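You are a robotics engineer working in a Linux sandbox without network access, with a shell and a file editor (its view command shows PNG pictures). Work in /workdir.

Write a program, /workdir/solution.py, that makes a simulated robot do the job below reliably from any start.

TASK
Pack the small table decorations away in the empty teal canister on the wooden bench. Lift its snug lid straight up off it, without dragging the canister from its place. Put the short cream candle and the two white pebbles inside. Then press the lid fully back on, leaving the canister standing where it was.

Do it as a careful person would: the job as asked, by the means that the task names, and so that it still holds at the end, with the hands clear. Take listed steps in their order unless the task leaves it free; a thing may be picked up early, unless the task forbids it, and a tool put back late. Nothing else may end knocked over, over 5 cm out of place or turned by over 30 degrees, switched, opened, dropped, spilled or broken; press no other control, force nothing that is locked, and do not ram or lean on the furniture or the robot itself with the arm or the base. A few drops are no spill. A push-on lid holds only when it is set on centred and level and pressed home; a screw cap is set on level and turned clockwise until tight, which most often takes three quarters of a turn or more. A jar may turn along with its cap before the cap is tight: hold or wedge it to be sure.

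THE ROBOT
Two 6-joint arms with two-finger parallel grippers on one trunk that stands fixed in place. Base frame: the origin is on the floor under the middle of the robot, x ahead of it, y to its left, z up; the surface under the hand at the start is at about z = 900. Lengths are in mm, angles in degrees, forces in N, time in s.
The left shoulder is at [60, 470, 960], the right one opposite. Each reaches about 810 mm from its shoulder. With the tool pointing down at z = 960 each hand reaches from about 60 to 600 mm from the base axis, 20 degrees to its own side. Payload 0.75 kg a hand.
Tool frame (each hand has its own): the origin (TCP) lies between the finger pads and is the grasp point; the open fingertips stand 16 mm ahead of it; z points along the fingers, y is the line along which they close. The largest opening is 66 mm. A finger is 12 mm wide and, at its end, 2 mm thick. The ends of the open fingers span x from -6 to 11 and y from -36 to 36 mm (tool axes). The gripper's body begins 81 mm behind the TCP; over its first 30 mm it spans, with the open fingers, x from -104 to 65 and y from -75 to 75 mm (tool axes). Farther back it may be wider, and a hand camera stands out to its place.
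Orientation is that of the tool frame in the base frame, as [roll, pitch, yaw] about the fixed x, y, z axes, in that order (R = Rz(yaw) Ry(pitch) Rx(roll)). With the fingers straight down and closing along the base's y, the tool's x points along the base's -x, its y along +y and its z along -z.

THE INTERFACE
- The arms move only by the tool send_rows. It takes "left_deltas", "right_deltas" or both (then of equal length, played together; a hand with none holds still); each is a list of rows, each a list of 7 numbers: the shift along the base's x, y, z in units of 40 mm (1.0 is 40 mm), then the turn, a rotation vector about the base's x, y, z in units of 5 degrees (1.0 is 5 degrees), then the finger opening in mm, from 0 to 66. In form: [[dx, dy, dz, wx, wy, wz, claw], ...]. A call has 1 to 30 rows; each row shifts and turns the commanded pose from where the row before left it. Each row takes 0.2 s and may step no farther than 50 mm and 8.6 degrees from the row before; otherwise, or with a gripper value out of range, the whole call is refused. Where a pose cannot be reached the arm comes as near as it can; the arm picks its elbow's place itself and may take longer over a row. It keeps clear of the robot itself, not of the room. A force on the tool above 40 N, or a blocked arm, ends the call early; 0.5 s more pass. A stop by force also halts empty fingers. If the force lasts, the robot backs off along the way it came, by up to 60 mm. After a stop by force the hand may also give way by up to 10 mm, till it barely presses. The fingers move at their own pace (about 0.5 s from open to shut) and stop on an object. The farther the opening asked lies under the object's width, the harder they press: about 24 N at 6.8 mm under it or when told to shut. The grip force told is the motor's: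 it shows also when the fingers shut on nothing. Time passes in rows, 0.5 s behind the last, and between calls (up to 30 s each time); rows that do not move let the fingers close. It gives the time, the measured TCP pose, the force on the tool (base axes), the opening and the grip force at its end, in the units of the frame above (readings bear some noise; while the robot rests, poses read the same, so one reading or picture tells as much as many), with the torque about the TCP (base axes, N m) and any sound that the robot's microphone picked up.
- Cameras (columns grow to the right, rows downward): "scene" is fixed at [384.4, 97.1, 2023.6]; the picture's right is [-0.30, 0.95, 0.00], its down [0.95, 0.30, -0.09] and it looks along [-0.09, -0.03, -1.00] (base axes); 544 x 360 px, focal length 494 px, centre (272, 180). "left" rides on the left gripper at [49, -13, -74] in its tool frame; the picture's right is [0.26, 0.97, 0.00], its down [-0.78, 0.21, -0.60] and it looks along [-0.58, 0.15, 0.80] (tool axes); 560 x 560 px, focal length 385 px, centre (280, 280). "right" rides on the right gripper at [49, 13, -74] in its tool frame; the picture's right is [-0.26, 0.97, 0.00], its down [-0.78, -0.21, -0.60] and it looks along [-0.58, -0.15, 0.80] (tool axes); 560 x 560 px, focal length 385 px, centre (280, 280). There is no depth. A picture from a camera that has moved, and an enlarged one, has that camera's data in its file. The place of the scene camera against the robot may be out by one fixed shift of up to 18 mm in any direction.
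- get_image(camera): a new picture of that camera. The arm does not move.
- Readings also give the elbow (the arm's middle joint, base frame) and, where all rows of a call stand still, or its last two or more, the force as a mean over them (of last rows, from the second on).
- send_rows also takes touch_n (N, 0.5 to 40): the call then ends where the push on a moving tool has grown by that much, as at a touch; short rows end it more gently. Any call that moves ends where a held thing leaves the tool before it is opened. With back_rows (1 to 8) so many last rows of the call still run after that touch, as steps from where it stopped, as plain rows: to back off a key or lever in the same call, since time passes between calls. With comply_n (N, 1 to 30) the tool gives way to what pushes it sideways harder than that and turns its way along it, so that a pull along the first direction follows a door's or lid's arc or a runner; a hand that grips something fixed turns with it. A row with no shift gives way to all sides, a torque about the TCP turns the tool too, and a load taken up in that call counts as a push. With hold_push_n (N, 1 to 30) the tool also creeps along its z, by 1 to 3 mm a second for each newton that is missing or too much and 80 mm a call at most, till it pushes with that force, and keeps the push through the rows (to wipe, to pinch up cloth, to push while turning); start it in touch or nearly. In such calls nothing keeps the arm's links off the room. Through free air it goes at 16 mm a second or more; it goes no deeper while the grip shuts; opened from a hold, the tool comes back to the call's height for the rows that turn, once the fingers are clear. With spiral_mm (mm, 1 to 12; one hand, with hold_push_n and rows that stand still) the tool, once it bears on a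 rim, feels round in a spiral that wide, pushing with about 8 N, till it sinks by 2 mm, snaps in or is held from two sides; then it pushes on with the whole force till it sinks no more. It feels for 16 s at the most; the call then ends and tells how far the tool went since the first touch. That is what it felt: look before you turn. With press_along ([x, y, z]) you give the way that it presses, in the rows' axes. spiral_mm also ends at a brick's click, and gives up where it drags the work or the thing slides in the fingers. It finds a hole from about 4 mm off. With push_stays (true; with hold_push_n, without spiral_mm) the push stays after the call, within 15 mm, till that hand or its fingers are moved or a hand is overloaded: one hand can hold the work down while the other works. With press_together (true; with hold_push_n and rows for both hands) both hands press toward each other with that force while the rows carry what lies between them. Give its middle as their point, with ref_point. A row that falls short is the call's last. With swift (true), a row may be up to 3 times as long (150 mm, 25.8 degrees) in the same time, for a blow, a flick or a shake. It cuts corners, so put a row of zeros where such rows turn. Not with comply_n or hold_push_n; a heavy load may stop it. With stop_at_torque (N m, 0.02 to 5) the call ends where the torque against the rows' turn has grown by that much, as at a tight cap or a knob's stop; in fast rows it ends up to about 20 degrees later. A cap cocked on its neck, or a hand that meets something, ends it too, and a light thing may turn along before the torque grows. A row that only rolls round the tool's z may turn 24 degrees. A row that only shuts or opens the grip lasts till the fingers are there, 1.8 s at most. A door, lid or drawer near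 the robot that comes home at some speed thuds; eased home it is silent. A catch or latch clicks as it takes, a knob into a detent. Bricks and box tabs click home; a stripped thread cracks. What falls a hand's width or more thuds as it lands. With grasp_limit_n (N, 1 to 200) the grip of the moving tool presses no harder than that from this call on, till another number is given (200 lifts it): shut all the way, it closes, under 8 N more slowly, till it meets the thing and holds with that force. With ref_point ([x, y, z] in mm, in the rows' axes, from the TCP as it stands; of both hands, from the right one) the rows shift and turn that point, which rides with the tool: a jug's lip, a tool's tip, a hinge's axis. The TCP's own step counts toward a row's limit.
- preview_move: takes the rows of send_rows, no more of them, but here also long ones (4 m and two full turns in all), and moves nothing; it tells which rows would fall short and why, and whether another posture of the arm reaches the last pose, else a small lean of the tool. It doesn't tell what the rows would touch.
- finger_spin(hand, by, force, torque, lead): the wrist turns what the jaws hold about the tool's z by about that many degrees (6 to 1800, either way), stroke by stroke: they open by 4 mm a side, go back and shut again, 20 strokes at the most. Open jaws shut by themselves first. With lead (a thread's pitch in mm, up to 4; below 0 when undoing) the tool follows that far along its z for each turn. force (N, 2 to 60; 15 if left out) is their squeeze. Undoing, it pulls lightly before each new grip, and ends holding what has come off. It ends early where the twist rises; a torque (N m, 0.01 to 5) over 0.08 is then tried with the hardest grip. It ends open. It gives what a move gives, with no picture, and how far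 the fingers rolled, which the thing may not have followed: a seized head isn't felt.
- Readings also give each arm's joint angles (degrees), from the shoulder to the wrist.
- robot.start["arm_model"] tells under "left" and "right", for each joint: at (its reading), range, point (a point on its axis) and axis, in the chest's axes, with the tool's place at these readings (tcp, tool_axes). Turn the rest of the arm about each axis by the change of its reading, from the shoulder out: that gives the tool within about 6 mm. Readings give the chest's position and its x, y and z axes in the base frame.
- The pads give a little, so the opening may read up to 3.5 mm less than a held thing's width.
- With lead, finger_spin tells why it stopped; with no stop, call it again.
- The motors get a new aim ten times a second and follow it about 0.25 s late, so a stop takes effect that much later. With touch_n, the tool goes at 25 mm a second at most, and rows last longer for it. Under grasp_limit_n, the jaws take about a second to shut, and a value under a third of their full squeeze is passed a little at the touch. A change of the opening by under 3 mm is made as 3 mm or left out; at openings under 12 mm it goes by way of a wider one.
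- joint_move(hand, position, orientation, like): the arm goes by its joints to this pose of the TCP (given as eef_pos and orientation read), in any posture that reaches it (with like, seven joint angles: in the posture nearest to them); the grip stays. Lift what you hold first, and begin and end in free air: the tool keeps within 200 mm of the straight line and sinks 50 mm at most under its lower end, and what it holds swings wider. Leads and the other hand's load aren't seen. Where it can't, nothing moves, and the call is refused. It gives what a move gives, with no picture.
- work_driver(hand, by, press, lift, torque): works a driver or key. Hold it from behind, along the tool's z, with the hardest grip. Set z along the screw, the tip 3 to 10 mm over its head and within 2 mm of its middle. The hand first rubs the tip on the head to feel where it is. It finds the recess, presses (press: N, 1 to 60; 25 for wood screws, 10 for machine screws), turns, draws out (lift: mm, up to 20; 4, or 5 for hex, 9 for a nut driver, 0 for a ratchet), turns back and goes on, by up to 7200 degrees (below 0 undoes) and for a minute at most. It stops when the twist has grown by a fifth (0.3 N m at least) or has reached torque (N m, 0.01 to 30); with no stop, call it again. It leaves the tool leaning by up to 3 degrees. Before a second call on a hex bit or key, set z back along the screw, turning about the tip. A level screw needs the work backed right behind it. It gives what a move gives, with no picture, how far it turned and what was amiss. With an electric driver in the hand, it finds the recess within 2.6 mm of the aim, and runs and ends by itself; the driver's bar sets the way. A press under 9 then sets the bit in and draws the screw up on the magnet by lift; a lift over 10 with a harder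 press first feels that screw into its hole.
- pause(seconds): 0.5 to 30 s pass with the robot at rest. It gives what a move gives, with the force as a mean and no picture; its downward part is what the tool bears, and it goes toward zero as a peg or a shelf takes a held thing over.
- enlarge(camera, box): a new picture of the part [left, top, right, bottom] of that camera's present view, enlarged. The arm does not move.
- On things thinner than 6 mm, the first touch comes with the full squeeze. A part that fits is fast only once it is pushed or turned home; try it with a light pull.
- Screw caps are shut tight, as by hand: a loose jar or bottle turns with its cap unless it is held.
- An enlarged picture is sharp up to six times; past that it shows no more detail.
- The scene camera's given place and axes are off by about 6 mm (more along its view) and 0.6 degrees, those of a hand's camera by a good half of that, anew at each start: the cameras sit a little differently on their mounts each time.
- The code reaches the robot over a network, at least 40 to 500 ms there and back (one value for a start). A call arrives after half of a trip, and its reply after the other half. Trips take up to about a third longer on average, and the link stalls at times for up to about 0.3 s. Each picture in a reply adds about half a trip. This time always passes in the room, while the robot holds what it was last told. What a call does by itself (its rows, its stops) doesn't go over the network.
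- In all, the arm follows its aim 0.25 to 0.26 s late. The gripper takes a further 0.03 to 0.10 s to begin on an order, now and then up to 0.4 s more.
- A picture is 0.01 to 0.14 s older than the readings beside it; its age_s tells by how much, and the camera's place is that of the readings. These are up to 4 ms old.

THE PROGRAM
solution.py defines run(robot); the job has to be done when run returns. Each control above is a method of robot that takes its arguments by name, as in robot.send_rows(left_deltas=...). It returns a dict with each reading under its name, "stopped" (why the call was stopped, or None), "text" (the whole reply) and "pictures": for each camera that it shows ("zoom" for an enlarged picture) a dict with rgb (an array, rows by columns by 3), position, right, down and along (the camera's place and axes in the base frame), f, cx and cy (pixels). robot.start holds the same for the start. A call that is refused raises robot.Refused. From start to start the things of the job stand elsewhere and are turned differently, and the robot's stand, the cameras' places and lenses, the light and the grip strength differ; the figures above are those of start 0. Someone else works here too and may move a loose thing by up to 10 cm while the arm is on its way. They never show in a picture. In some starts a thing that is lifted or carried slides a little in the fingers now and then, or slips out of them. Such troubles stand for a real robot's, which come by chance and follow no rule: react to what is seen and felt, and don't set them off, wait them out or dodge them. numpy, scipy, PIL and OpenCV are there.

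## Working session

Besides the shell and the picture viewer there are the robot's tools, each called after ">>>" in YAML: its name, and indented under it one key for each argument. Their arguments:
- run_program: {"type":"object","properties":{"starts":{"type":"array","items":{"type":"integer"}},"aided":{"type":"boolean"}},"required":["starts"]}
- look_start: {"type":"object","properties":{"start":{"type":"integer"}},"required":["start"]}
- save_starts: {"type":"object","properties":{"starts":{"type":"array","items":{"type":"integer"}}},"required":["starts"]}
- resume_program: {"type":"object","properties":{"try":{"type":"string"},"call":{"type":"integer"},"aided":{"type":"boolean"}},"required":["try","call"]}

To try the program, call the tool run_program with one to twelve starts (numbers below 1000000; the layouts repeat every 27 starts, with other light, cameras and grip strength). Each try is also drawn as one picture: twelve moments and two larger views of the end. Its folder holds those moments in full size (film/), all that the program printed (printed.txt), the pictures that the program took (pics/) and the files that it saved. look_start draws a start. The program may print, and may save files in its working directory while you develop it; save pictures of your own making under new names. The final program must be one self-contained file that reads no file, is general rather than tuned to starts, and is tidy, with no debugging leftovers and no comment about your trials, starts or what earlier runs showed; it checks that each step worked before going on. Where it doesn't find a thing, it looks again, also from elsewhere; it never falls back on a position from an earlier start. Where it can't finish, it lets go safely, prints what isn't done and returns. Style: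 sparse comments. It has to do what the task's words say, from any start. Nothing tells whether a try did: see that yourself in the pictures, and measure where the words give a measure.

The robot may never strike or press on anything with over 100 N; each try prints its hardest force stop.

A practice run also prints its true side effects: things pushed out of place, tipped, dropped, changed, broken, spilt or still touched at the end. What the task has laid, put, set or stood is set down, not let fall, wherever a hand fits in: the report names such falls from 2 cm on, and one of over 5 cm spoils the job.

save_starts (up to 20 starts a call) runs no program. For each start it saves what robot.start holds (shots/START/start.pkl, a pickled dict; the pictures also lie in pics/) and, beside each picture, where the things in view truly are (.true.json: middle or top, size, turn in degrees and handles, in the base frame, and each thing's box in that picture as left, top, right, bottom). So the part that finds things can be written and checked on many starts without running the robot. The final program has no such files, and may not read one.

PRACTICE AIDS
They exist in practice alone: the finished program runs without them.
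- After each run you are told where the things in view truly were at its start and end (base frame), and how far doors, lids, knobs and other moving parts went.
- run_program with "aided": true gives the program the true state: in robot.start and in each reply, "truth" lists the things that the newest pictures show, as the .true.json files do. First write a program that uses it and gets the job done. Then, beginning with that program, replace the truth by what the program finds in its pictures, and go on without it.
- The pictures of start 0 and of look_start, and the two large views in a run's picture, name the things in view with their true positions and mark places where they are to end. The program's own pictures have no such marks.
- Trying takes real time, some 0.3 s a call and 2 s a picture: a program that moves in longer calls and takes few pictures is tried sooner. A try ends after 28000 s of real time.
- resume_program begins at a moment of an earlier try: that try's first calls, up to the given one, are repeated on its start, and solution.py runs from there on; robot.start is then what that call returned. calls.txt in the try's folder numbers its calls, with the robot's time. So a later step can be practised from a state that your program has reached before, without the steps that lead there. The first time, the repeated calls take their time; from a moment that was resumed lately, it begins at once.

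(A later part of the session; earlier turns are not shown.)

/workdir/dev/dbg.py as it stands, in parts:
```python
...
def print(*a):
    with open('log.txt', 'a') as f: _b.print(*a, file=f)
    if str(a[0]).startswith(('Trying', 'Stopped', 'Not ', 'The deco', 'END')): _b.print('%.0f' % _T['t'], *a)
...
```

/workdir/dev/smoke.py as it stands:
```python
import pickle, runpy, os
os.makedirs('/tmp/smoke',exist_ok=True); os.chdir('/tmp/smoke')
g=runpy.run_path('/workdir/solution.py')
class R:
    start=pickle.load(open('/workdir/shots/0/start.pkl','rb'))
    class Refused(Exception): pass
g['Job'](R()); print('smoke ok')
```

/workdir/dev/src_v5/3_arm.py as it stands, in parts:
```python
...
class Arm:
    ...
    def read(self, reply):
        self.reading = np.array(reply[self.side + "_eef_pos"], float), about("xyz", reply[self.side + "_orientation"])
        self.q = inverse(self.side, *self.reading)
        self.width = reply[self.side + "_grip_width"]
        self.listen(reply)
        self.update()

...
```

>>> run_program:
  starts: [7,13,17,19,10]

```text
start 7: the program ran to its end; ended at 176 s after 125 calls; force stops 0; side effects: none; picture: runs/035_start7/film.png
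truly, at the start (base frame, mm): canister middle [396.0, -60.0, 967.0], turned -116.0 degrees; candle middle [473.0, 378.0, 934.0], turned -32.0 degrees; pebble middle [512.0, 313.0, 910.0], turned -133.0 degrees; pebble middle [453.0, 155.0, 911.0], turned 66.0 degrees; ramekin middle [640.0, -450.0, 923.0], turned -90.0 degrees; sponge middle [640.0, -580.0, 916.0]; lid middle [396.0, -60.0, 1043.0], turned -116.0 degrees
truly, at the end (base frame, mm): canister middle [396.0, -60.0, 967.0], turned -116.0 degrees; candle middle [473.0, 378.0, 934.0], turned -32.0 degrees; pebble middle [512.0, 313.0, 910.0], turned -133.0 degrees; pebble middle [453.0, 155.0, 911.0], turned 66.0 degrees; ramekin middle [640.0, -450.0, 923.0], turned -90.0 degrees; lid middle [396.0, -60.0, 1043.0], turned -108.0 degrees; sponge middle [640.0, -580.0, 916.0]
28 Trying again: the fingers missed the lid.
59 Trying: drop at [ 0.1 -0.6 26.4]
65 Trying again: the lid slipped out of the fingers.
176 The decorations are packed and the lid is on.
176 END t 176.0 cpu 24

start 13: the program ran to its end; ended at 149 s after 102 calls; force stops 0; side effects: none; picture: runs/035_start13/film.png
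truly, at the start (base frame, mm): canister middle [430.0, -81.0, 967.0], turned -147.0 degrees; candle middle [499.0, 173.0, 934.0], turned -98.0 degrees; pebble middle [534.0, 88.0, 910.0], turned -162.0 degrees; pebble middle [430.0, 122.0, 911.0], turned -34.0 degrees; ramekin middle [640.0, -500.0, 923.0], turned -90.0 degrees; lid middle [430.0, -81.0, 1043.0], turned -147.0 degrees; dip dish middle [630.0, 620.0, 915.0], turned -90.0 degrees; sponge middle [640.0, -630.0, 916.0]
truly, at the end (base frame, mm): canister middle [430.0, -81.0, 967.0], turned -148.0 degrees; candle middle [499.0, 173.0, 934.0], turned -98.0 degrees; pebble middle [534.0, 88.0, 910.0], turned -162.0 degrees; pebble middle [430.0, 122.0, 911.0], turned -34.0 degrees; ramekin middle [640.0, -500.0, 923.0], turned -90.0 degrees; lid middle [430.0, -81.0, 1043.0], turned -158.0 degrees; dip dish middle [630.0, 620.0, 915.0], turned -90.0 degrees; sponge middle [640.0, -630.0, 916.0]
29 Trying: drop at [-1.3  0.9 26.6]
34 Trying again: the lid slipped out of the fingers.
148 The decorations are packed and the lid is on.
148 END t 148.5 cpu 21

start 17: the program ran to its end; ended at 143 s after 104 calls; force stops 0; side effects: none; picture: runs/035_start17/film.png
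truly, at the start (base frame, mm): canister middle [320.0, -31.0, 967.0], turned 50.0 degrees; candle middle [362.0, 286.0, 934.0], turned -149.0 degrees; pebble middle [492.0, -22.0, 910.0], turned 63.0 degrees; pebble middle [327.0, 215.0, 911.0], turned -71.0 degrees; ramekin middle [590.0, -500.0, 923.0], turned -90.0 degrees; dip dish middle [580.0, 620.0, 915.0], turned -90.0 degrees; sponge middle [590.0, -630.0, 916.0]; dinner plate middle [650.0, 420.0, 912.0], turned -90.0 degrees
truly, at the end (base frame, mm): canister middle [320.0, -31.0, 967.0], turned 51.0 degrees; candle middle [362.0, 286.0, 934.0], turned -149.0 degrees; pebble middle [492.0, -22.0, 910.0], turned 63.0 degrees; pebble middle [327.0, 215.0, 911.0], turned -71.0 degrees; ramekin middle [590.0, -500.0, 923.0], turned -90.0 degrees; dip dish middle [580.0, 620.0, 915.0], turned -90.0 degrees; sponge middle [590.0, -630.0, 916.0]; dinner plate middle [650.0, 420.0, 912.0], turned -90.0 degrees
truly, parts that move: fifth drink can ring pull turns from 0 (shut) to 100 (open) degrees: -0 at the start, -0 to -0 on the way, -0 at the end
27 Trying: drop at [ 0.4  0.9 27.4]
32 Trying again: the lid slipped out of the fingers.
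143 The decorations are packed and the lid is on.
143 END t 143.1 cpu 22

start 19: the program ran to its end; ended at 161 s after 102 calls; force stops 0; side effects: none; picture: runs/035_start19/film.png
truly, at the start (base frame, mm): canister middle [391.0, -173.0, 967.0], turned 72.0 degrees; candle middle [419.0, -8.0, 934.0], turned 56.0 degrees; pebble middle [403.0, 57.0, 910.0], turned 6.0 degrees; pebble middle [342.0, -53.0, 911.0], turned 37.0 degrees; lid middle [391.0, -173.0, 1043.0], turned 72.0 degrees; fifth drink can ring pull middle [646.0, 602.0, 1014.0], turned to -0.0 degrees (shut 0.0, open 100.0); dip dish middle [630.0, 470.0, 915.0], turned -90.0 degrees; drink can middle [640.0, 600.0, 958.0], turned -70.0 degrees
truly, at the end (base frame, mm): canister middle [386.0, -171.0, 967.0], turned 71.0 degrees; candle middle [419.0, -8.0, 934.0], turned 56.0 degrees; pebble middle [403.0, 57.0, 910.0], turned 6.0 degrees; pebble middle [342.0, -53.0, 911.0], turned 37.0 degrees; lid middle [386.0, -171.0, 1043.0], turned 83.0 degrees; fifth drink can ring pull middle [646.0, 602.0, 1014.0], turned to -0.0 degrees (shut 0.0, open 100.0); dip dish middle [630.0, 470.0, 915.0], turned -90.0 degrees; drink can middle [640.0, 600.0, 958.0], turned -70.0 degrees; ramekin middle [640.0, -650.0, 923.0], turned -90.0 degrees
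truly, parts that move: fifth drink can ring pull turns from 0 (shut) to 100 (open) degrees: -0 at the start, -0 to -0 on the way, -0 at the end
34 Trying: drop at [-2.8  1.7 26.7]
39 Trying again: the lid slipped out of the fingers.
160 The decorations are packed and the lid is on.
160 END t 160.3 cpu 21

start 10: the program ran to its end; ended at 135 s after 102 calls; force stops 0; side effects: none; picture: runs/035_start10/film.png
truly, at the start (base frame, mm): canister middle [338.0, -68.0, 967.0], turned 112.0 degrees; candle middle [479.0, 272.0, 934.0], turned 61.0 degrees; pebble middle [411.0, 244.0, 910.0], turned 20.0 degrees; pebble middle [385.0, 332.0, 911.0], turned 72.0 degrees; lid middle [338.0, -68.0, 1043.0], turned 112.0 degrees; ramekin middle [590.0, -450.0, 923.0], turned -90.0 degrees; sponge middle [590.0, -580.0, 916.0]
truly, at the end (base frame, mm): canister middle [337.0, -68.0, 967.0], turned 112.0 degrees; candle middle [479.0, 272.0, 934.0], turned 61.0 degrees; pebble middle [411.0, 244.0, 910.0], turned 20.0 degrees; pebble middle [385.0, 332.0, 911.0], turned 72.0 degrees; ramekin middle [590.0, -450.0, 923.0], turned -90.0 degrees; sponge middle [590.0, -580.0, 916.0]; lid middle [337.0, -68.0, 1043.0], turned 112.0 degrees; dip dish middle [580.0, 670.0, 915.0], turned -90.0 degrees; dinner plate middle [650.0, 470.0, 912.0], turned -90.0 degrees
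27 Trying: drop at [-0.6 -0.2 27.4]
32 Trying again: the lid slipped out of the fingers.
135 The decorations are packed and the lid is on.
135 END t 135.2 cpu 20
```

```bash
cd /workdir; head -8 runs/035_start7/log.txt | cut -c1-200; awk '$1>14 && $1<28' runs/035_start7/trace.txt | cut -c1-140; grep -vE "push|place" runs/035_start19/log.txt | cut -c1-170 | head -34;  awk '$1>25 && $1<35' runs/035_start19/trace.txt | cut -c1-140
```

```text
   0.0 set_height [0.  0.  9.9]
   0.0 survey lid [ 401.4  -55.5 1021. ] m1.00 | canister [401.4 -55.5 900. ] m0.00
  10.8   sight#1 right lid [ 401.4  -55.  1021.6] m0.98 d [0.  0.6 0.6] reg[-0.2  5.9 -0.2]
  13.7   sight#2 right lid [ 401.3  -55.1 1022.1] m0.96 d [-0.1 -0.1  0.4] reg[ 0.2  0.2 -0.3]
  25.1    lower to [ 401.2  -55.2 1067.5] off [0.3 0.6 6. ] 1091.0 1091.9 1086.9 1079.7 1076.8 1071.9 1069.8 1069.7 1069.6 1069.9 1073.5
  26.3 set_grip 44 -> 44.0 z1073.9
   !! pick the fingers missed the lid
Trying again: the fingers missed the lid.
  15.6 r p[ 396.6  -61.8 1099.3] F[-14.2 -17.6 -10.7] w44.0 lean15.2 way[-1  1 -1 -1 -1 -1] bias[ 0.1 -0.4  0.7  0.1 -0.7  0.1] 
  16.4 r p[ 398.6  -59.6 1091. ] F[4.7 6.3 7.5] w44.0 lean15.1 way[-1  1  1 -1 -1 -1] bias[ 0.1 -0.4  0.7  0.1 -0.6  0.1] 
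  17.2 r p[ 398.2  -60.  1091.9] F[17.4 22.  11.2] w44.0 lean15.2 way[-1 -1  1 -1 -1 -1] bias[ 0.1 -0.5  0.6  0.1 -0.3  0.1] 
  18.0 r p[ 398.5  -59.8 1086.9] F[17.1 22.3 11.4] w44.0 lean15.1 way[-1 -1  1 -1 -1 -1] bias[ 0.1 -0.6  0.9  0.  -0.5  0.1] 
  19.1 r p[ 399.8  -58.2 1079.7] F[-10.8 -12.2  -7.2] w44.0 lean14.9 way[-1  1  1 -1 -1 -1] bias[ 0.1 -0.5  0.9  0.  -0.6  0.1] 
  19.9 r p[ 401.   -57.2 1076.8] F[1.3 1.9 6.5] w44.0 lean14.8 way[-1  1  1 -1 -1 -1] bias[ 0.1 -0.6  0.9  0.1 -0.6  0.1] 
  20.8 r p[ 401.5  -57.  1071.9] F[17.1 20.9  9.3] w44.0 lean15.0 way[-1 -1  1 -1 -1 -1] bias[ 0.1 -0.8  1.4  0.1 -1.   0.1] 
  21.6 r p[ 400.4  -55.8 1069.8] F[-10.8 -14.4  -4.2] w43.8 lean15.2 way[ 1  1  1 -1 -1 -1] bias[ 0.1 -0.8  1.3  0.1 -1.   0.1] 
  22.4 r p[ 400.5  -55.8 1069.7] F[-4.6 -5.3  4.9] w44.0 lean15.1 way[-1  1  1 -1 -1 -1] bias[ 0.1 -0.6  1.3  0.1 -1.   0.1] 
  23.4 r p[ 400.9  -55.3 1069.6] F[ 5.2  5.9 16.2] w44.0 lean15.3 way[-1  1  1 -1 -1 -1] bias[ 0.1 -0.5  1.3  0.  -1.1  0.3] 
  24.2 r p[ 401.7  -54.3 1069.9] F[-11.8 -12.3  -1.6] w44.0 lean15.5 way[-1  1 -1 -1 -1  1] bias[ 0.1 -0.3  1.3  0.  -1.   0.3] 
  25.1 r p[ 401.5  -54.6 1073.5] F[-10.4 -13.2  -9. ] w44.0 lean15.6 way[0 0 0 0 0 0] bias[ 0.1 -0.4  0.7  0.1 -0.6  0.1] 
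  26.3 r p[ 401.3  -54.5 1073.9] F[-11.2 -13.2  -8.8] w44.0 lean15.6 way[0 0 0 0 0 0] bias[ 0.1 -0.4  0.7  0.1 -0.6  0.1] 
  27.8 r p[ 394.   -63.3 1117.1] F[-16.  -19.7 -15.1] w44.0 lean15.0 way[ 0  1 -1  0  1  0] bias[ 0.1 -0.4  0.7  0.1 -0.6  0.1] 
   3.7 set_height [0. 0. 2.]
   3.7 survey lid [ 400.7 -175.6 1021. ] m0.97 | canister [ 400.7 -175.6  900. ] m0.00
  15.6   sight#1 right lid [ 400.3 -174.9 1022. ] m1.00 d [-0.4  0.6  1. ] reg[ 2.3 -2.4  3.6]
  19.2   sight#2 right lid [ 400.  -175.  1022.6] m1.00 d [-0.3 -0.   0.7] reg[ 0.2  0.7 -0.5]
  28.9    lower to [ 401.6 -172.8 1067.7] off [-0.2  0.5 -0.7] 1096.1 1090.4 1087.1 1082.9 1076.3 1070.2 1067.1
  30.5    >> ['heard: pop']  p [ 400.  -171.3 1070.4] w 19.5
  30.5 set_grip 0 -> 19.5 z1070.4
Trying: drop at [-2.8  1.7 26.7]
  38.8 set_grip 20 -> 20.0 z1096.0
   !! pick the lid slipped out of the fingers
Trying again: the lid slipped out of the fingers.
  45.7 survey lid/1 [ 397.2 -172.4 1023.7] m1.00 | canister [ 400.7 -175.6  900. ] m0.00
  53.3   sight#3 right lid/0 [ 397.3 -172.3 1022.8] m0.98 d [ 0.2  0.1 -0.8] reg[-0.3 -0.1  0.2]
  56.4   sight#4 right lid/0 [ 396.8 -172.8 1024.6] m1.00 d [-0.5 -0.5  1.8] reg[-0.2  0.4 -0.6]
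  66.2    lower to [ 398.5 -170.7 1069.7] off [ 0.3 -0.6  0.4] 1097.6 1092.6 1087.2 1082.6 1078.2 1073.9 1070.1
  67.8 set_grip 0 -> 20.0 z1070.3
  72.6 pick right lid w20.0 c0.0 p[ 399.2 -172.7 1106.2] swing10 lean-0
  77.6   held#5 lid [ 400.8 -363.5  924.5] m1.00 dhold [-0.1  0.   1.5] tilt [-0.6  0.3  0. ]  reg[0.  0.5 0.8]
  86.2    lower to [ 402.3 -364.4  946.2] off [-0.1 -0.1  1.4] 968.2 963.3 959.9 957.2 954.0 950.9 947.7
  88.8 set_grip 38 -> 38.1 z947.9
  94.1 survey lid [ 401.2 -365.6  900. ] m0.95 | canister [ 397.  -173.1  900. ] m0.96
 102.0   sight#6 right canister [ 395.8 -172.7  901.9] m1.00 d [-1.1  0.4  1.9] reg[ 0.1 -0.   0.2]
 104.5   sight#7 right canister [ 396.  -172.2  901.9] m1.00 d [ 0.1  0.5 -0. ] reg[ 0.  -0.1  0.1]
 109.7   sight#8 right lid [ 400.8 -365.8  899.3] m1.00 d [-0.4 -0.2 -0.7] reg[ 0.4  0.4 -0.1]
 112.6   sight#9 right lid [ 400.8 -365.8  899.6] m1.00 d [-0.  -0.   0.3] reg[ 0.1  0.3 -0. ]
 122.4    lower to [ 403.4 -365.4  944.7] off [ 1.1 -0.2 -0.1] 971.3 966.1 961.4 957.2 953.9 949.5 944.6
 124.0 set_grip 0 -> 18.6 z944.5
 128.6 pick right lid w18.6 c0.0 p[ 404.3 -365.2  979.8] swing-10 lean-0
 133.3   held#10 lid [ 398.3 -172.8 1059. ] m1.00 dhold [-0.6 -0.2 -0.2] tilt [-0.2  0.  -0. ]  reg[1.3 0.1 0.6]
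 143.1    lower to [ 397.6 -169.6 1072.6] off [-0.1  0.2  1.7] 1094.3 1090.1 1088.0 1085.6 1081.3 1078.8 1074.3
 146.2    >> ['heard: snap']  p [ 397.3 -170.1 1066.9] w 18.6
 148.7 set_grip 35 -> 34.6 z1067.4
 152.4 set_grip 66 -> 65.6 z1067.2
 154.7   sight#11 right lid [ 395.6 -173.  1022.4] m1.00 d [0.2 0.2 0. ] reg[-0.  -0.1  0.1]
  25.7 r p[ 401.8 -173.8 1082.9] F[15.3 14.   9.8] w44.0 lean0.2 way[ 1 -1  1  1 -1  1] bias[-0.4 -0.2  0.5  0.7 -0.  -0.1] 
  26.8 r p[ 401.9 -173.3 1076.3] F[16.2 14.4 10.5] w44.0 lean0.3 way[ 1 -1  1  1 -1  1] bias[-0.4 -0.2  0.7  0.7 -0.3 -0.1] 
  27.8 r p[ 401.1 -172.8 1070.2] F[19.1 16.7  9.7] w44.0 lean0.3 way[ 1 -1  1  1 -1  1] bias[-0.4 -0.3  0.8  0.7 -0.4 -0.1] 
  28.9 r p[ 401.4 -172.3 1067.1] F[18.1 15.3  9.8] w44.0 lean0.2 way[ 1 -1  1  1 -1  1] bias[-0.4 -0.3  0.6  0.6 -0.3 -0.1] 
  30.5 r p[ 400.  -171.3 1070.4] F[15.2 14.6 10.9] w19.5 lean0.7 way[ 1 -1  1  1 -1  1] bias[-0.4 -0.4  0.6  0.6 -0.4 -0.2] ['heard: pop']
  32.2 r p[ 399.7 -171.  1082.2] F[-16.7 -14.8 -13.2] w19.5 lean0.2 way[ 1  1 -1 -1  1  1] bias[-0.4 -0.4  0.6  0.6 -0.4 -0.2] 
  33.8 r p[ 400.2 -171.  1095.4] F[-17.1 -15.5 -13.4] w19.5 lean0.3 way[ 1  1 -1 -1  1  1] bias[-0.4 -0.4  0.3  0.6 -0.1 -0.3] 
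```

```bash
cd /workdir; cat > dev/a27.py <<'EOF'
import glob,re,sys
import numpy as np
np.set_printoptions(precision=1,suppress=True)
V=lambda s:np.array([float(v) for v in s.split()])
for d in sorted(sum((glob.glob('/workdir/runs/%s_*'%r) for r in sys.argv[1:]),[])):
    L=open(d+'/log.txt').read().splitlines()
    k=[i for i,l in enumerate(L) if 'pick right lid' in l]
    if not k: continue
    k=k[0]
    if any('Trying' in l for l in L[:k]): continue
    s0=V(re.search(r'lid \[(.*?)\]',[l for l in L[:k] if 'sight#' in l][-1]).group(1))
    later=[l for l in L[k:] if re.search(r'sight#\d+ right canister',l) and 'd [0. 0. 0.]' not in l]
    if not later: continue
    s1=V(re.search(r'canister \[(.*?)\]',later[0]).group(1))
    sw,lean=[float(x) for x in re.search(r'swing(\S+) lean(\S+)',L[k]).groups()]
    b=np.arctan2(s0[1]+470,s0[0]-60)+np.radians(sw)
    R=np.array([[np.cos(b),np.sin(b)],[-np.sin(b),np.cos(b)]])
    T=[l for l in open(d+'/trace.txt') if l.split()[1]=='r']
    t=float([l for l in L[:k] if 'set_grip 0' in l][0].split()[0])
    i=[n for n,l in enumerate(T) if abs(float(l.split()[0])-t)<0.06][0]
    P=[V(re.search(r'p\[(.*?)\]',l).group(1)) for l in T[i-1:i+2]]
    off=V(re.search(r'off \[(.*?)\]',[l for l in L[:k] if 'lower to' in l][0]).group(1))
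    tp=[float(l.split()[0]) for l in L[:k] if 'pop' in l][0]
    print(d[14:].ljust(12),'lean%3.0f'%lean,'moved',R@(s1-s0)[:2],' off',R@off[:2],'%.1f'%off[2],' close',R@(P[1]-P[0])[:2],'%.1f'%(P[1]-P[0])[2],' lift',R@(P[2]-P[1])[:2],'POP at close' if tp<=t+0.01 else '')
EOF
python3 dev/a27.py 028 029 030 031 032
```

```text
028_start28  lean 30 moved [-4.1  0.5]  off [0.1 0.2] 1.0  close [ 0.4 -1.1] -0.8  lift [ 0.  -0.8] 
028_start30  lean 30 moved [-0.7 -0.2]  off [1.  1.1] 0.6  close [0.6 0.6] 0.4  lift [-0.8 -0.7] 
028_start35  lean 18 moved [-1.4 -5.6]  off [-0.6  0.1] 2.4  close [0.7 0.2] 1.4  lift [0.9 0.5] POP at close
028_start36  lean 20 moved [-1.1  2.7]  off [-0.6 -0.9] 3.9  close [-0.   0.6] 0.9  lift [ 0.7 -0. ] POP at close
028_start39  lean  0 moved [-0.6  3.1]  off [ 0.5 -0.3] 0.6  close [-0.4 -0.1] 2.2  lift [-0.2 -0.5] POP at close
029_start1   lean 30 moved [ 0.  -0.6]  off [-0.8  0.2] 1.2  close [0.2 0.2] -0.4  lift [ 0.8 -0.4] 
029_start12  lean -0 moved [-1.1 -0.1]  off [ 0.3 -1.4] 0.3  close [ 0.  -0.6] 0.2  lift [-1.   0.2] 
029_start16  lean 10 moved [-0.7 -3.5]  off [ 1. -1.] 0.4  close [ 0.4 -1.3] 0.1  lift [-0.2 -0.8] 
029_start33  lean 21 moved [-0.2  0. ]  off [-0.8 -0.7] 1.6  close [0.1 1.1] 0.3  lift [0.1 0.7] 
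029_start4   lean 15 moved [-1.2 -1.8]  off [ 0.4 -0.2] -0.1  close [-0.5 -0. ] -0.3  lift [-0.5 -0.2] 
029_start8   lean 17 moved [-0.9 -1.7]  off [-0.3  0. ] 1.7  close [ 0.9 -0.5] -0.4  lift [ 0.2 -0.5] 
030_start29  lean -0 moved [0.2 1. ]  off [-0.4  0.5] -0.6  close [-0.6  0.1] 0.4  lift [-0.5 -0.3] POP at close
030_start31  lean 15 moved [2.3 0.7]  off [ 0.6 -0.5] 1.5  close [0.8 0.3] -0.5  lift [-0.4 -0.4] 
030_start32  lean 10 moved [-0.3  1.3]  off [-0.2  0.2] 1.5  close [ 0.3 -0. ] -0.1  lift [-0.1  0. ] 
030_start34  lean 17 moved [-1.6  0.1]  off [0.2 0.7] 2.2  close [ 0.1 -0.2] 0.0  lift [0.4 0.1] POP at close
030_start37  lean  5 moved [-0.5  0.7]  off [ 0.  -0.8] 0.8  close [-0.5  0.9] 0.3  lift [0.6 0.5] POP at close
030_start38  lean  8 moved [-0.7 -0.3]  off [-0.2  0.3] -0.1  close [-0.1 -0.4] 0.1  lift [-0.1 -0. ] 
030_start40  lean 18 moved [-0.1 -0.2]  off [0.1 0.2] 0.2  close [ 0.2 -0.9] -0.9  lift [-0.2 -0.3] 
030_start41  lean  0 moved [ 1.6 -3.5]  off [1.3 0.4] 0.7  close [0.  0.6] 0.3  lift [-0.1  0.4] 
031_start13  lean 18 moved [-1.6 -1. ]  off [-0.9 -0.9] 1.2  close [-0.8  0.9] 1.8  lift [ 0.5 -0.1] POP at close
031_start2   lean -0 moved [-1.2  1.7]  off [-0.7 -0.8] 0.0  close [0.2 2.1] -0.5  lift [-0.8  0.9] 
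031_start3   lean 30 moved [-0.9  0.6]  off [-0.6  0.1] 1.3  close [ 1.6 -1.8] 0.8  lift [0.4 0. ] 
031_start5   lean 10 moved [-1.  -0.2]  off [ 0.8 -0.3] 1.1  close [-0.1  1.9] 0.4  lift [-0.5  0.4] 
031_start7   lean 17 moved [-0.6 -0.6]  off [ 0.3 -0.4] 1.8  close [ 0.1 -0.2] -0.2  lift [-0.4  0. ] 
032_start2   lean  0 moved [-1.3 -0.4]  off [-0.2  0.3] 0.2  close [-0.9  0.3] 0.0  lift [-1.8 -0.1] 
032_start6   lean 20 moved [-0.6  0.1]  off [-1.1  0.1] 1.3  close [0.2 0.4] -0.3  lift [ 1.1 -0.3] 
```

```bash
cd /workdir && ls && ls src dev && cat dev/mk.sh && cat src/0_head* src/1_view* src/3_arm*
```

```text
dev
pics
runs
shots
solution.py
src
start0
dev:
D.pkl
a10.py
a11.py
a12.py
a13.py
a14.py
a15.py
a16.py
a17.py
a18.py
a19.py
a20.py
a21.py
a22.py
a23.py
a24.py
a25.py
a26.py
a27.py
a3.py
a4.py
a5.py
a6.py
a7.py
a8.py
a9.py
cat.py
core.py
dbg.py
e1.py
e10.py
e11.py
e12.py
e13.py
e14.py
e15.py
e16.py
e17.py
e18.py
e19.py
e2.py
e20.py
e3.py
e4.py
e5.py
e6.py
e7.py
e8.py
e9.py
ed.py
lib0.py
m1.png
m2.png
mk.sh
mont.py
pk.py
rep.sh
smoke.py
src_old
src_v1
src_v2
src_v3
src_v4
src_v5
t1.py
t2.py
t3.py
tab.py
v.png
v2.png

src:
0_head.py
1_view.py
2_shapes.py
3_arm.py
4_scene.py
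5_plan.py
6_job.py
#!/bin/sh
cd /workdir; if [ "$1" = final ]; then cat src/*.py > solution.py; else cat src/*.py dev/dbg.py > solution.py; fi; python3 -c "import ast;ast.parse(open('solution.py').read())"; wc -l solution.py
python3 dev/smoke.py
"""Pack the candle and the two pebbles into the teal canister and press its lid back on.

The scene camera gives a map of the bench's grain. Each hand picture is matched to that map, which tells
where the hand truly is. All places below are in the map's frame, in mm and degrees.
"""
from contextlib import suppress
from dataclasses import dataclass, field, replace
from itertools import product

import cv2
import numpy as np
from scipy.ndimage import gaussian_filter1d, median_filter
from scipy.optimize import least_squares
from scipy.spatial.transform import Rotation

BENCH_Z = 900.0
UP = np.array([0.0, 0.0, 1.0])


class Setback(Exception):
    """A step did not go as meant."""


def norm(v):
    return float(np.linalg.norm(v))


def about(axis, degrees):
    return Rotation.from_euler(axis, degrees, degrees=True).as_matrix()


def turn(vector):
    return Rotation.from_rotvec(vector, degrees=True).as_matrix()


def rotvec(matrix):
    return Rotation.from_matrix(matrix).as_rotvec(degrees=True)


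def heading(degrees):
    return np.array([np.cos(np.radians(degrees)), np.sin(np.radians(degrees)), 0.0])


def bearing(v):
    return np.degrees(np.arctan2(v[..., 1], v[..., 0]))


def slant(v):
    """Angle of unit vectors to the vertical, up or down."""
    return np.degrees(np.arccos(np.minimum(abs(v[..., 2]), 1)))


def at_height(p, z):
    return np.array([p[0], p[1], z], float)


def apart(a, b):
    return np.hypot(a[..., 0] - b[..., 0], a[..., 1] - b[..., 1])

class View:
    """A picture and its camera's pose; pixel (0, 0) is the middle of the first pixel."""

    def __init__(self, picture, position=None, axes=None):
        self.picture = picture
        self.rgb = np.ascontiguousarray(picture["rgb"])
        self.f = picture["f"]
        self.middle = np.array([picture["cx"], picture["cy"]]) - 0.5
        self.position = np.array(picture["position"] if position is None else position, float)
        self.axes = np.array([picture[k] for k in ("right", "down", "along")]).T if axes is None else axes
        self.clear = np.ones(self.rgb.shape[:2], np.uint8)

    def moved(self, position, axes=None):
        return View(self.picture, position, self.axes if axes is None else axes)

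    def project(self, points):
        d = (np.asarray(points, float) - self.position) @ self.axes
        return self.middle + self.f * d[..., :2] / np.maximum(d[..., 2:], 1e-3)

    def sees(self, points, margin=0):
        uv = self.project(points)
        return np.all((uv >= margin) & (uv <= np.array(self.rgb.shape[1::-1]) - 1 - margin), axis=-1)

    def rays(self, uv):
        xy = (np.asarray(uv, float) - self.middle) / self.f
        return np.concatenate([xy, np.ones_like(xy[..., :1])], -1) @ self.axes.T

    def on_level(self, uv, z):
        d = self.rays(uv)
        return self.position + d * (z - self.position[2]) / np.minimum(d[..., 2:], -1e-3)

    def hide(self, points):
        """Marks the part of the picture that a convex solid covers."""
        uv = np.clip(self.project(points), -3000, 3000).astype(np.int32)
        cv2.fillConvexPoly(self.clear, cv2.convexHull(uv), 0)


def sample(image, uv):
    uv = np.clip(uv, -9, 2000).astype(np.float32)
    return cv2.remap(image, uv[..., 0], uv[..., 1], cv2.INTER_LINEAR)


def disc(radius):
    return cv2.getStructuringElement(cv2.MORPH_ELLIPSE, (2 * radius + 1, 2 * radius + 1))


def opened(mask, radius):
    return cv2.morphologyEx(mask.astype(np.uint8), cv2.MORPH_OPEN, disc(radius))


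def closed(mask, radius):
    return cv2.morphologyEx(mask.astype(np.uint8), cv2.MORPH_CLOSE, disc(radius))


def is_wood(rgb):
    r, g, b = np.moveaxis(rgb.astype(np.float32), -1, 0)
    return (r > g) & (g > 0.97 * b) & (r > 85) & (g > 0.6 * r)


class Bench:
    """The bench's grain from above, a pixel to the millimetre."""

    CORNER, SHAPE = np.array([200, -640]), (500, 1240)

    def __init__(self, views):
        x, y = np.indices(self.SHAPE) + self.CORNER[:, None, None]
        self.points = np.stack([x, y, np.full(self.SHAPE, BENCH_Z)], -1)
        self.grain = np.zeros(self.SHAPE, np.float32)
        for view in views:
            inside = view.sees(self.points, 6)
            self.grain[inside] = self.grain_of(self.plan(view))[0][inside]

    def plan(self, view):
        pixels_per_mm = view.f / max(view.position[2] - BENCH_Z, 50)
        rgb = cv2.GaussianBlur(view.rgb, (0, 0), 0.3 * pixels_per_mm) if pixels_per_mm > 1.5 else view.rgb
        return sample(rgb, view.project(self.points))

    @staticmethod
    def grain_of(rgb):
        wood = cv2.erode(closed(is_wood(cv2.GaussianBlur(rgb, (0, 0), 1)), 2), disc(2)).astype(np.float32)
        level = np.log(rgb[..., :2].sum(-1, dtype=np.float32) + 10) * wood
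        fine, coarse = (cv2.GaussianBlur(level, (0, 0), s) / (cv2.GaussianBlur(wood, (0, 0), s) + 1e-4) for s in (1, 4))
        return np.clip(fine - coarse, -0.08, 0.08) * wood, wood

    def matches(self, view, reach, half=15):
        """Pairs of places: where the view puts a patch of grain, and where the map has it."""
        grain, wood = self.grain_of(self.plan(view))
        usable = cv2.blur(wood, (2 * half + 1, 2 * half + 1)) > 0.88
        usable &= np.linalg.norm(self.points - view.position, axis=-1) < 3 * (view.position[2] - BENCH_Z)
        usable[:half] = usable[-half:] = usable[:, :half] = usable[:, -half:] = False
        stride = int(np.clip(np.sqrt(usable.sum() / 450), 5, 16))
        pairs = []
        for i, j in np.argwhere(usable[::stride, ::stride]) * stride:
            a, b = max(i - half - reach, 0), max(j - half - reach, 0)
            score = cv2.matchTemplate(self.grain[a:i + half + reach + 1, b:j + half + reach + 1],
                                      grain[i - half:i + half + 1, j - half:j + half + 1], cv2.TM_CCOEFF_NORMED)
            k, m = np.unravel_index(score.argmax(), score.shape)
            if score[k, m] < 0.45 or not (0 < k < score.shape[0] - 1 and 0 < m < score.shape[1] - 1):
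                continue
            before, after = score[[k - 1, k], [m, m - 1]], score[[k + 1, k], [m, m + 1]]
            sharpness = 2 * score[k, m] - before - after
            if sharpness.min() > 0.02:
                pairs.append([(i, j), (a + k + half, b + m + half) + (after - before) / (2 * sharpness)])
        return np.array(pairs, float).reshape(-1, 2, 2) + self.CORNER

    def locate(self, view, pivot, reach):
        """Corrects a hand camera's pose. Gives it with the information matrix of a shift and turn about pivot."""
        for search, slack in ((reach, 2.5), (7, 1.2), (3, 0.8)):
            pairs = self.matches(view, search)
            if len(pairs) < 20:
                return None
            good = cv2.findHomography(pairs[:, 0].copy(), pairs[:, 1].copy(), cv2.RANSAC, slack, maxIters=4000)[1]
            pairs = pairs[:0] if good is None else pairs[good.ravel() > 0]
            if len(pairs) < 20 or np.linalg.eigvalsh(np.cov(pairs[:, 1].T))[0] < 12 ** 2:
                return None
            uv = view.project(np.c_[pairs[:, 0], np.full(len(pairs), BENCH_Z)])

            def nudged(x):
                return view.moved(pivot + x[:3] + turn(x[3:]) @ (view.position - pivot), turn(x[3:]) @ view.axes)

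            fit = least_squares(lambda x: np.r_[(nudged(x).on_level(uv, BENCH_Z)[:, :2] - pairs[:, 1]).ravel(), x / 50],
                                np.zeros(6), loss="soft_l1", f_scale=0.5)
            view, pivot = nudged(fit.x), pivot + fit.x[:3]
        if np.sqrt(np.mean(fit.fun ** 2)) > 0.6 or len(pairs) < 0.5 * len(good):
            return None
        return view, fit.jac.T @ fit.jac * 60 / len(pairs)



SHOULDER = {"left": np.array([60.0, 470.0, 960.0]), "right": np.array([60.0, -470.0, 960.0])}
PARKED = np.array([240.0, 0.0, 200.0])
UPPER_ARM, FOREARM, HAND, ELBOW_BEND = 305.85, 300.0, 199.7, 11.23
WRIST_TO_TOOL = np.array([[0.0, 0, 1], [0, 1, 0], [-1, 0, 0]])
STRETCH = 585.0
# For each joint: the tool's travel for one degree, and the servo's stiffness in N mm a degree.
LEVER = np.radians([500.0, 500, 350, 200, 200, 60])
STIFFNESS = np.array([2600.0, 2600, 2600, 1300, 1300, 1300])
OPEN = 66.0
FINGERTIP = np.array([2.65, 0.0, 17.3])
GRIP_DEPTH = 6.7


def forward(side, q):
    axes = about("z", q[0])
    p = SHOULDER[side] + axes @ about("y", q[1] + ELBOW_BEND)[:, 2] * UPPER_ARM
    axes = axes @ about("y", q[1] + q[2] - 90)
    p = p + axes[:, 0] * FOREARM
    axes = axes @ about("XYX", q[3:])
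    return p + axes[:, 0] * HAND, axes @ WRIST_TO_TOOL


def inverse(side, p, axes):
    wrist = p - axes[:, 2] * HAND - SHOULDER[side]
    d = np.clip(norm(wrist), 50, UPPER_ARM + FOREARM - 3)
    rise = np.degrees(np.arctan2(wrist[2], np.hypot(*wrist[:2])))
    upper = rise + np.degrees(np.arccos((UPPER_ARM ** 2 + d * d - FOREARM ** 2) / (2 * UPPER_ARM * d)))
    fore = rise - np.degrees(np.arccos((FOREARM ** 2 + d * d - UPPER_ARM ** 2) / (2 * FOREARM * d)))
    rest = Rotation.from_matrix(about("ZY", [bearing(wrist), -fore]).T @ axes @ WRIST_TO_TOOL.T)
    shoulder = 90 - upper - ELBOW_BEND
    return np.r_[bearing(wrist), shoulder, 90 - fore - shoulder, rest.as_euler("XYX", degrees=True)]


def lead(side, q, way):
    """How far each joint's aim must lie ahead, against friction and sag, to move it one way (1, -1) or hold it (0)."""
    out = apart(forward(side, q)[0], SHOULDER[side]) / 100
    return np.array([0, -0.32 * out, -0.5, 0, 0, 0]) + way * np.array([0.14, 0.25 + 0.175 * out, 0.45, 0.08, 0.24, 0.12])


def jacobian(side, q):
    """The tool's shift and turn for one degree of each joint."""
    p, axes = forward(side, q)
    nudged = [forward(side, q + d) for d in 0.01 * np.eye(6)]
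    return 100 * np.array([np.r_[a - p, rotvec(b @ axes.T)] for a, b in nudged]).T


def tool_axes(toward, lean=0.0):
    """Fingers down, then leaned so that they point toward that bearing; they close across it."""
    return about("ZY", np.stack(np.broadcast_arrays(toward, -lean), -1)) @ np.diag([-1.0, 1, -1])


def tool_bearing(axes):
    return bearing(np.cross(axes[:, 1], UP))


def finger_points(width):
    """Points on the edges of each finger, in the tool's frame."""
    return np.array([[(FINGERTIP[0] * (1 - s / 64) + x * (4.7 + 0.35 * s), y * (width / 2 + thick), FINGERTIP[2] - s)
                      for s in range(0, 65, 4) for x in (-1, 1) for thick in (0, min(2.5 + 0.47 * s, 28))]
                     for y in (-1, 1)])


def box_points(*spans):
    return np.array(list(product(*(np.linspace(a, b, (b - a) // 26 + 2) for a, b in spans))))


# The fingers' rail, the two camera housings and the motor of the right hand, in its frame; the left mirrors it.
HAND_BODY = np.vstack([box_points((-20, 20), (-75, 75), (-105, -70)), box_points((40, 65), (-4, 30), (-97, -72)),
                       box_points((-104, -55), (-21, 21), (-140, -95)), box_points((-35, 35), (-35, 35), (-235, -105))])
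UNDER_WRIST = box_points((-130, 0), (-25, 25), (-50, -50))


def fingertip_corners(rgb, side):
    """Pixels of the four inner corners of the open fingertips."""
    value = cv2.GaussianBlur(rgb.max(-1).astype(np.float32), (0, 0), 0.7)
    dark = opened(cv2.resize(value[:, ::-1] if side == "left" else value, None, fx=3, fy=3) < 105, 4)
    corners = []
    for (left, top, right, bottom), ways in (((80, 180, 230, 330), ((0.2, -1), (1, -0.15))),
                                             ((345, 120, 490, 265), ((-0.65, -0.75), (-1, 0.25)))):
        found = cv2.findContours(dark[3 * top:3 * bottom, 3 * left:3 * right], cv2.RETR_EXTERNAL, cv2.CHAIN_APPROX_NONE)[0]
        if not found:
            return None
        points = (max(found, key=cv2.contourArea)[:, 0] + 0.5) / 3 - 0.5 + (left, top)
        corners += [points[points @ way > (points @ way).max() - 0.3].mean(0) for way in ways]
    return np.array(corners) * [-1, 1] + [rgb.shape[1] - 1, 0] if side == "left" else np.array(corners)


class Calibration:
    """How an arm's true pose differs from its readings, as learnt from its pictures."""

    def __init__(self, side):
        self.side, self.sightings = side, 0
        self.information, self.evidence, self.error = np.eye(23), np.zeros(23), np.zeros(23)
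        self.shoulder = SHOULDER[side]

    def modes(self, p, axes):
        """Shifts and turns of the tool from joint offsets, sag, the map's own error and the tool's mounting."""
        joints = jacobian(self.side, inverse(self.side, p, axes))
        eye, zero, arm = np.eye(3), np.zeros((3, 3)), p - [400, 0, BENCH_Z]
        return np.hstack([2 * joints, joints[:, 1:5] * joints[2, 1:5] / 5, np.vstack([15 * eye, zero]),
                          0.7 * np.vstack([np.radians(np.cross(eye, arm).T), eye]), np.r_[0.01 * arm, 0, 0, 0][:, None],
                          np.vstack([4 * axes, zero]), np.vstack([zero, 2 * axes])])

    def true_pose(self, p, axes):
        off = self.modes(p, axes) @ self.error
        return p + off[:3], turn(off[3:]) @ axes

    def as_read(self, p, axes):
        read = p, axes
        for _ in range(3):
            off = self.modes(*read) @ self.error
            read = p - off[:3], turn(-off[3:]) @ axes
        return read

    def add(self, read, true, information):
        off = np.r_[true[0] - read[0], rotvec(true[1] @ read[1].T)]
        weight = np.linalg.inv(np.linalg.inv(information) + np.diag([0.4, 0.4, 0.4, 0.1, 0.1, 0.1]) ** 2)
        modes = self.modes(*read)
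        self.information += modes.T @ weight @ modes
        self.evidence += modes.T @ weight @ off
        self.error = np.linalg.solve(self.information, self.evidence)
        self.sightings += 1
        inward = -55 * np.sign(SHOULDER[self.side][1])
        p, axes = SHOULDER[self.side] + 580 * heading(inward), tool_axes(inward, 15)
        true_p, true_axes = self.true_pose(p, axes)
        self.shoulder = SHOULDER[self.side] + true_p - p - (true_axes - axes)[:, 2] * HAND


class Arm:
    """One arm with its camera. p and axes are the tool's true pose; load is what the fingers hold."""

    def __init__(self, robot, side):
        self.robot, self.side, self.bench = robot, side, None
        self.inward = 1 if side == "right" else -1
        self.calibration = Calibration(side)
        self.load = self.hold = self.plumb = None
        self.grip, self.heard = OPEN, ""
        self.way, self.bias = np.zeros(6), np.zeros(6)
        self.read(robot.start)
        self.command = forward(side, self.aim(self.q))
        view = View(robot.start["pictures"][side])
        self.camera_axes = self.axes.T @ view.axes
        self.camera_place, self.camera_places = self.axes.T @ (view.position - self.p), []

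    def read(self, reply):
        self.reading = np.array(reply[self.side + "_eef_pos"], float), about("xyz", reply[self.side + "_orientation"])
        self.q = inverse(self.side, *self.reading)
        self.width = reply[self.side + "_grip_width"]
        self.listen(reply)
        self.update()

    def listen(self, reply):
        self.heard += "".join(line for line in reply["text"].splitlines() if line.startswith("heard"))

    def update(self):
        self.p, self.axes = self.calibration.true_pose(*self.reading)
        if self.load:
            self.load.become(self.carried(self.p, self.axes))

    def carried(self, p, axes):
        return replace(self.hold, p=p + axes @ self.hold.p, axes=axes @ self.hold.axes)

    def note_hold(self, thing):
        self.hold = replace(thing, p=self.axes.T @ (thing.p - self.p), axes=self.axes.T @ thing.axes)
        self.update()

    def levelled(self, toward):
        """Axes of the tool, facing that bearing, with which the load is as level as it stood."""
        axes = Rotation.align_vectors(UP, self.load.axes @ self.plumb)[0].as_matrix() @ self.axes
        return about("z", toward - tool_bearing(axes)) @ axes

    def standing(self, site, axes):
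        """Where the tool is when, with these axes, its load stands on the bench at site."""
        lowest = (axes[..., 2, :] @ self.hold.points().T).min(-1, keepdims=True)
        return (site - axes @ self.hold.p) * [1, 1, 0] + UP * (BENCH_Z - lowest)

    def posed(self, view):
        view = view.moved(self.p + self.axes @ self.camera_place, self.axes @ self.camera_axes)
        for finger in finger_points(self.width - 2):
            view.hide(self.p + finger @ self.axes.T)
        return view

    def look(self):
        """Takes a picture and learns from it where the camera sits and where the hand is."""
        reply = self.robot.get_image(camera=self.side)
        self.listen(reply)
        view = View(reply["pictures"][self.side])
        self.measure_camera(view)
        sightings = self.calibration.sightings
        found = self.bench.locate(self.posed(view), self.p, 25 if sightings > 1 else 75)
        if found:
            axes = found[0].axes @ self.camera_axes.T
            p = found[0].position - axes @ self.camera_place
            if sightings < 4 or norm(p - self.p) < 15:
                self.calibration.add(self.reading, (p, axes), found[1])
                self.update()
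        return self.posed(view)

    def measure_camera(self, view):
        """Finds the camera's place on the hand from the open fingertips."""
        seen = fingertip_corners(view.rgb, self.side) if self.width > OPEN - 1 else None
        if seen is None:
            return
        half = self.inward * self.width / 2
        corners = [(x, y, 16.0) for y in (-half, half) for x in (7.4, -2.1)]
        best = least_squares(lambda x: (view.moved(x, self.camera_axes).project(corners) - seen).ravel(), self.camera_place)
        if abs(best.fun).max() < 3.5:
            self.camera_places.append(best.x)
            self.camera_place = np.median(self.camera_places, axis=0)

    def facing(self, p):
        return bearing(p - self.calibration.shoulder)

    def reaches(self, p, axes, slack=0.0):
        return np.linalg.norm(p - axes[..., 2] * HAND - self.calibration.shoulder, axis=-1) <= STRETCH + slack

    def backed(self, p, axes, distance=0.0):
        """The pose that looks at p from so far back, leaned as much as the arm needs to get there."""
        leaned = turn(np.arange(0, 60, 0.5)[:, None] * heading(self.facing(p) - 90)) @ axes
        places = p + leaned @ [0.3, 0, -0.95] * distance
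        first = self.reaches(places, leaned).argmax()
        return places[first], leaned[first]

    def body(self, p, axes, width):
        """Points on the hand, its load and the wrist, for one pose or for many."""
        own = np.vstack([HAND_BODY * [1, self.inward, 1], *finger_points(width)] + ([self.hold.points()] if self.load else []))
        wrist = (p - axes[..., 2] * HAND)[..., None, :]
        under = wrist + UNDER_WRIST @ about("z", self.facing(wrist.reshape(-1, 3).mean(0))).T
        return np.concatenate([p[..., None, :] + own @ axes.swapaxes(-1, -2), under], -2)

    def line(self, start, end, step=18.0):
        """Poses from one to the other; the wrist turns the way that keeps it off its stop."""
        shift, spin = end[0] - start[0], rotvec(end[1] @ start[1].T)
        rolls = [inverse(self.side, start[0] + shift * k, turn(spin * k) @ start[1])[5] for k in (0, 0.5, 1)]
        if abs(np.diff(rolls)).max() > 180:
            spin *= 1 - 360 / norm(spin)
        count = int(np.ceil(max(norm(shift) / step, norm(spin) / 5, 1)))
        return [(start[0] + shift * k, turn(spin * k) @ start[1]) for k in np.arange(1, count + 1) / count]

    def aim(self, q):
        return q + lead(self.side, q, self.way) + self.bias

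    def drive(self, aims, rest=0):
        """Sends the rows that take the command through these joint aims."""
        rows = []
        for p, axes in (forward(self.side, aim) for aim in aims):
            shift, spin = p - self.command[0], rotvec(axes @ self.command[1].T)
            count = int(max(norm(shift) / 45, norm(spin) / 8.3)) + 1
            rows += [np.r_[shift / 40 / count, spin / 5 / count, self.grip].tolist()] * count
            self.command = p, axes
        rows += [[0.0] * 6 + [self.grip]] * rest
        for k in range(0, len(rows), 30):
            reply = self.robot.send_rows(**{self.side + "_deltas": rows[k:k + 30]})
            self.read(reply)
            if reply["stopped"]:
                self.way, self.bias = np.zeros(6), np.zeros(6)
                self.command = forward(self.side, self.aim(self.q))
                break
        if self.load and self.width < 8:
            kind = self.load.kind
            self.release(20)
            raise Setback(f"the {kind} slipped out of the fingers")
        if reply["stopped"]:
            raise Setback(f"the {self.side} arm was stopped: {reply['stopped']}")

    def follow(self, path):
        """Runs through true poses, and learns from how far each joint falls short."""
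        q, aims = self.q, []
        for pose in path:
            goal = inverse(self.side, *self.calibration.as_read(*pose))
            way = np.sign(goal - q)
            moving = abs(goal - q) * LEVER > np.where(way == self.way, 0.2, 0.7)
            q, self.way = np.where(moving, goal, q), np.where(moving, way, self.way)
            aims.append(self.aim(q))
        self.drive(aims)
        self.bias = np.clip(self.bias + 0.6 * (q - self.q), -2.5, 2.5)

    def move(self, p, axes, step=18.0):
        self.follow(self.line((self.p, self.axes), (p, axes), step))

    def lower(self, p, axes, step=5.0):
        """Goes down to p bit by bit; tells whether it got there without meeting something."""
        bias, rise = self.bias, jacobian(self.side, self.q)[2]
        for pose in self.line((self.p, self.axes), (p, axes), step) + [(p, axes)] * 3:
            self.follow([pose])
            if self.p[2] < p[2] + 2:
                return True
            if self.p[2] > pose[0][2] + 1.5 and rise @ (bias - self.bias) > 9:
                break
        self.bias = bias
        self.relax()
        return self.p[2] < p[2] + 4

    def pushes(self):
        """Pushes straight down, harder at each step; yields the force."""
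        q, levers = self.q, -np.degrees(jacobian(self.side, self.q)[2])
        self.way = np.where(abs(levers) > 40, np.sign(levers), 0)
        for force in np.arange(2.0, 30, 2):
            self.drive([self.aim(q) + force * levers / STIFFNESS])
            yield force

    def relax(self):
        """Takes back any push against something."""
        self.way = np.zeros(6)
        self.drive([self.aim(self.q)])

    def set_grip(self, width):
        self.grip = float(np.clip(width, 0, OPEN))
        self.drive([], rest=3)

    def release(self, width):
        self.load = None
        self.set_grip(width)
```

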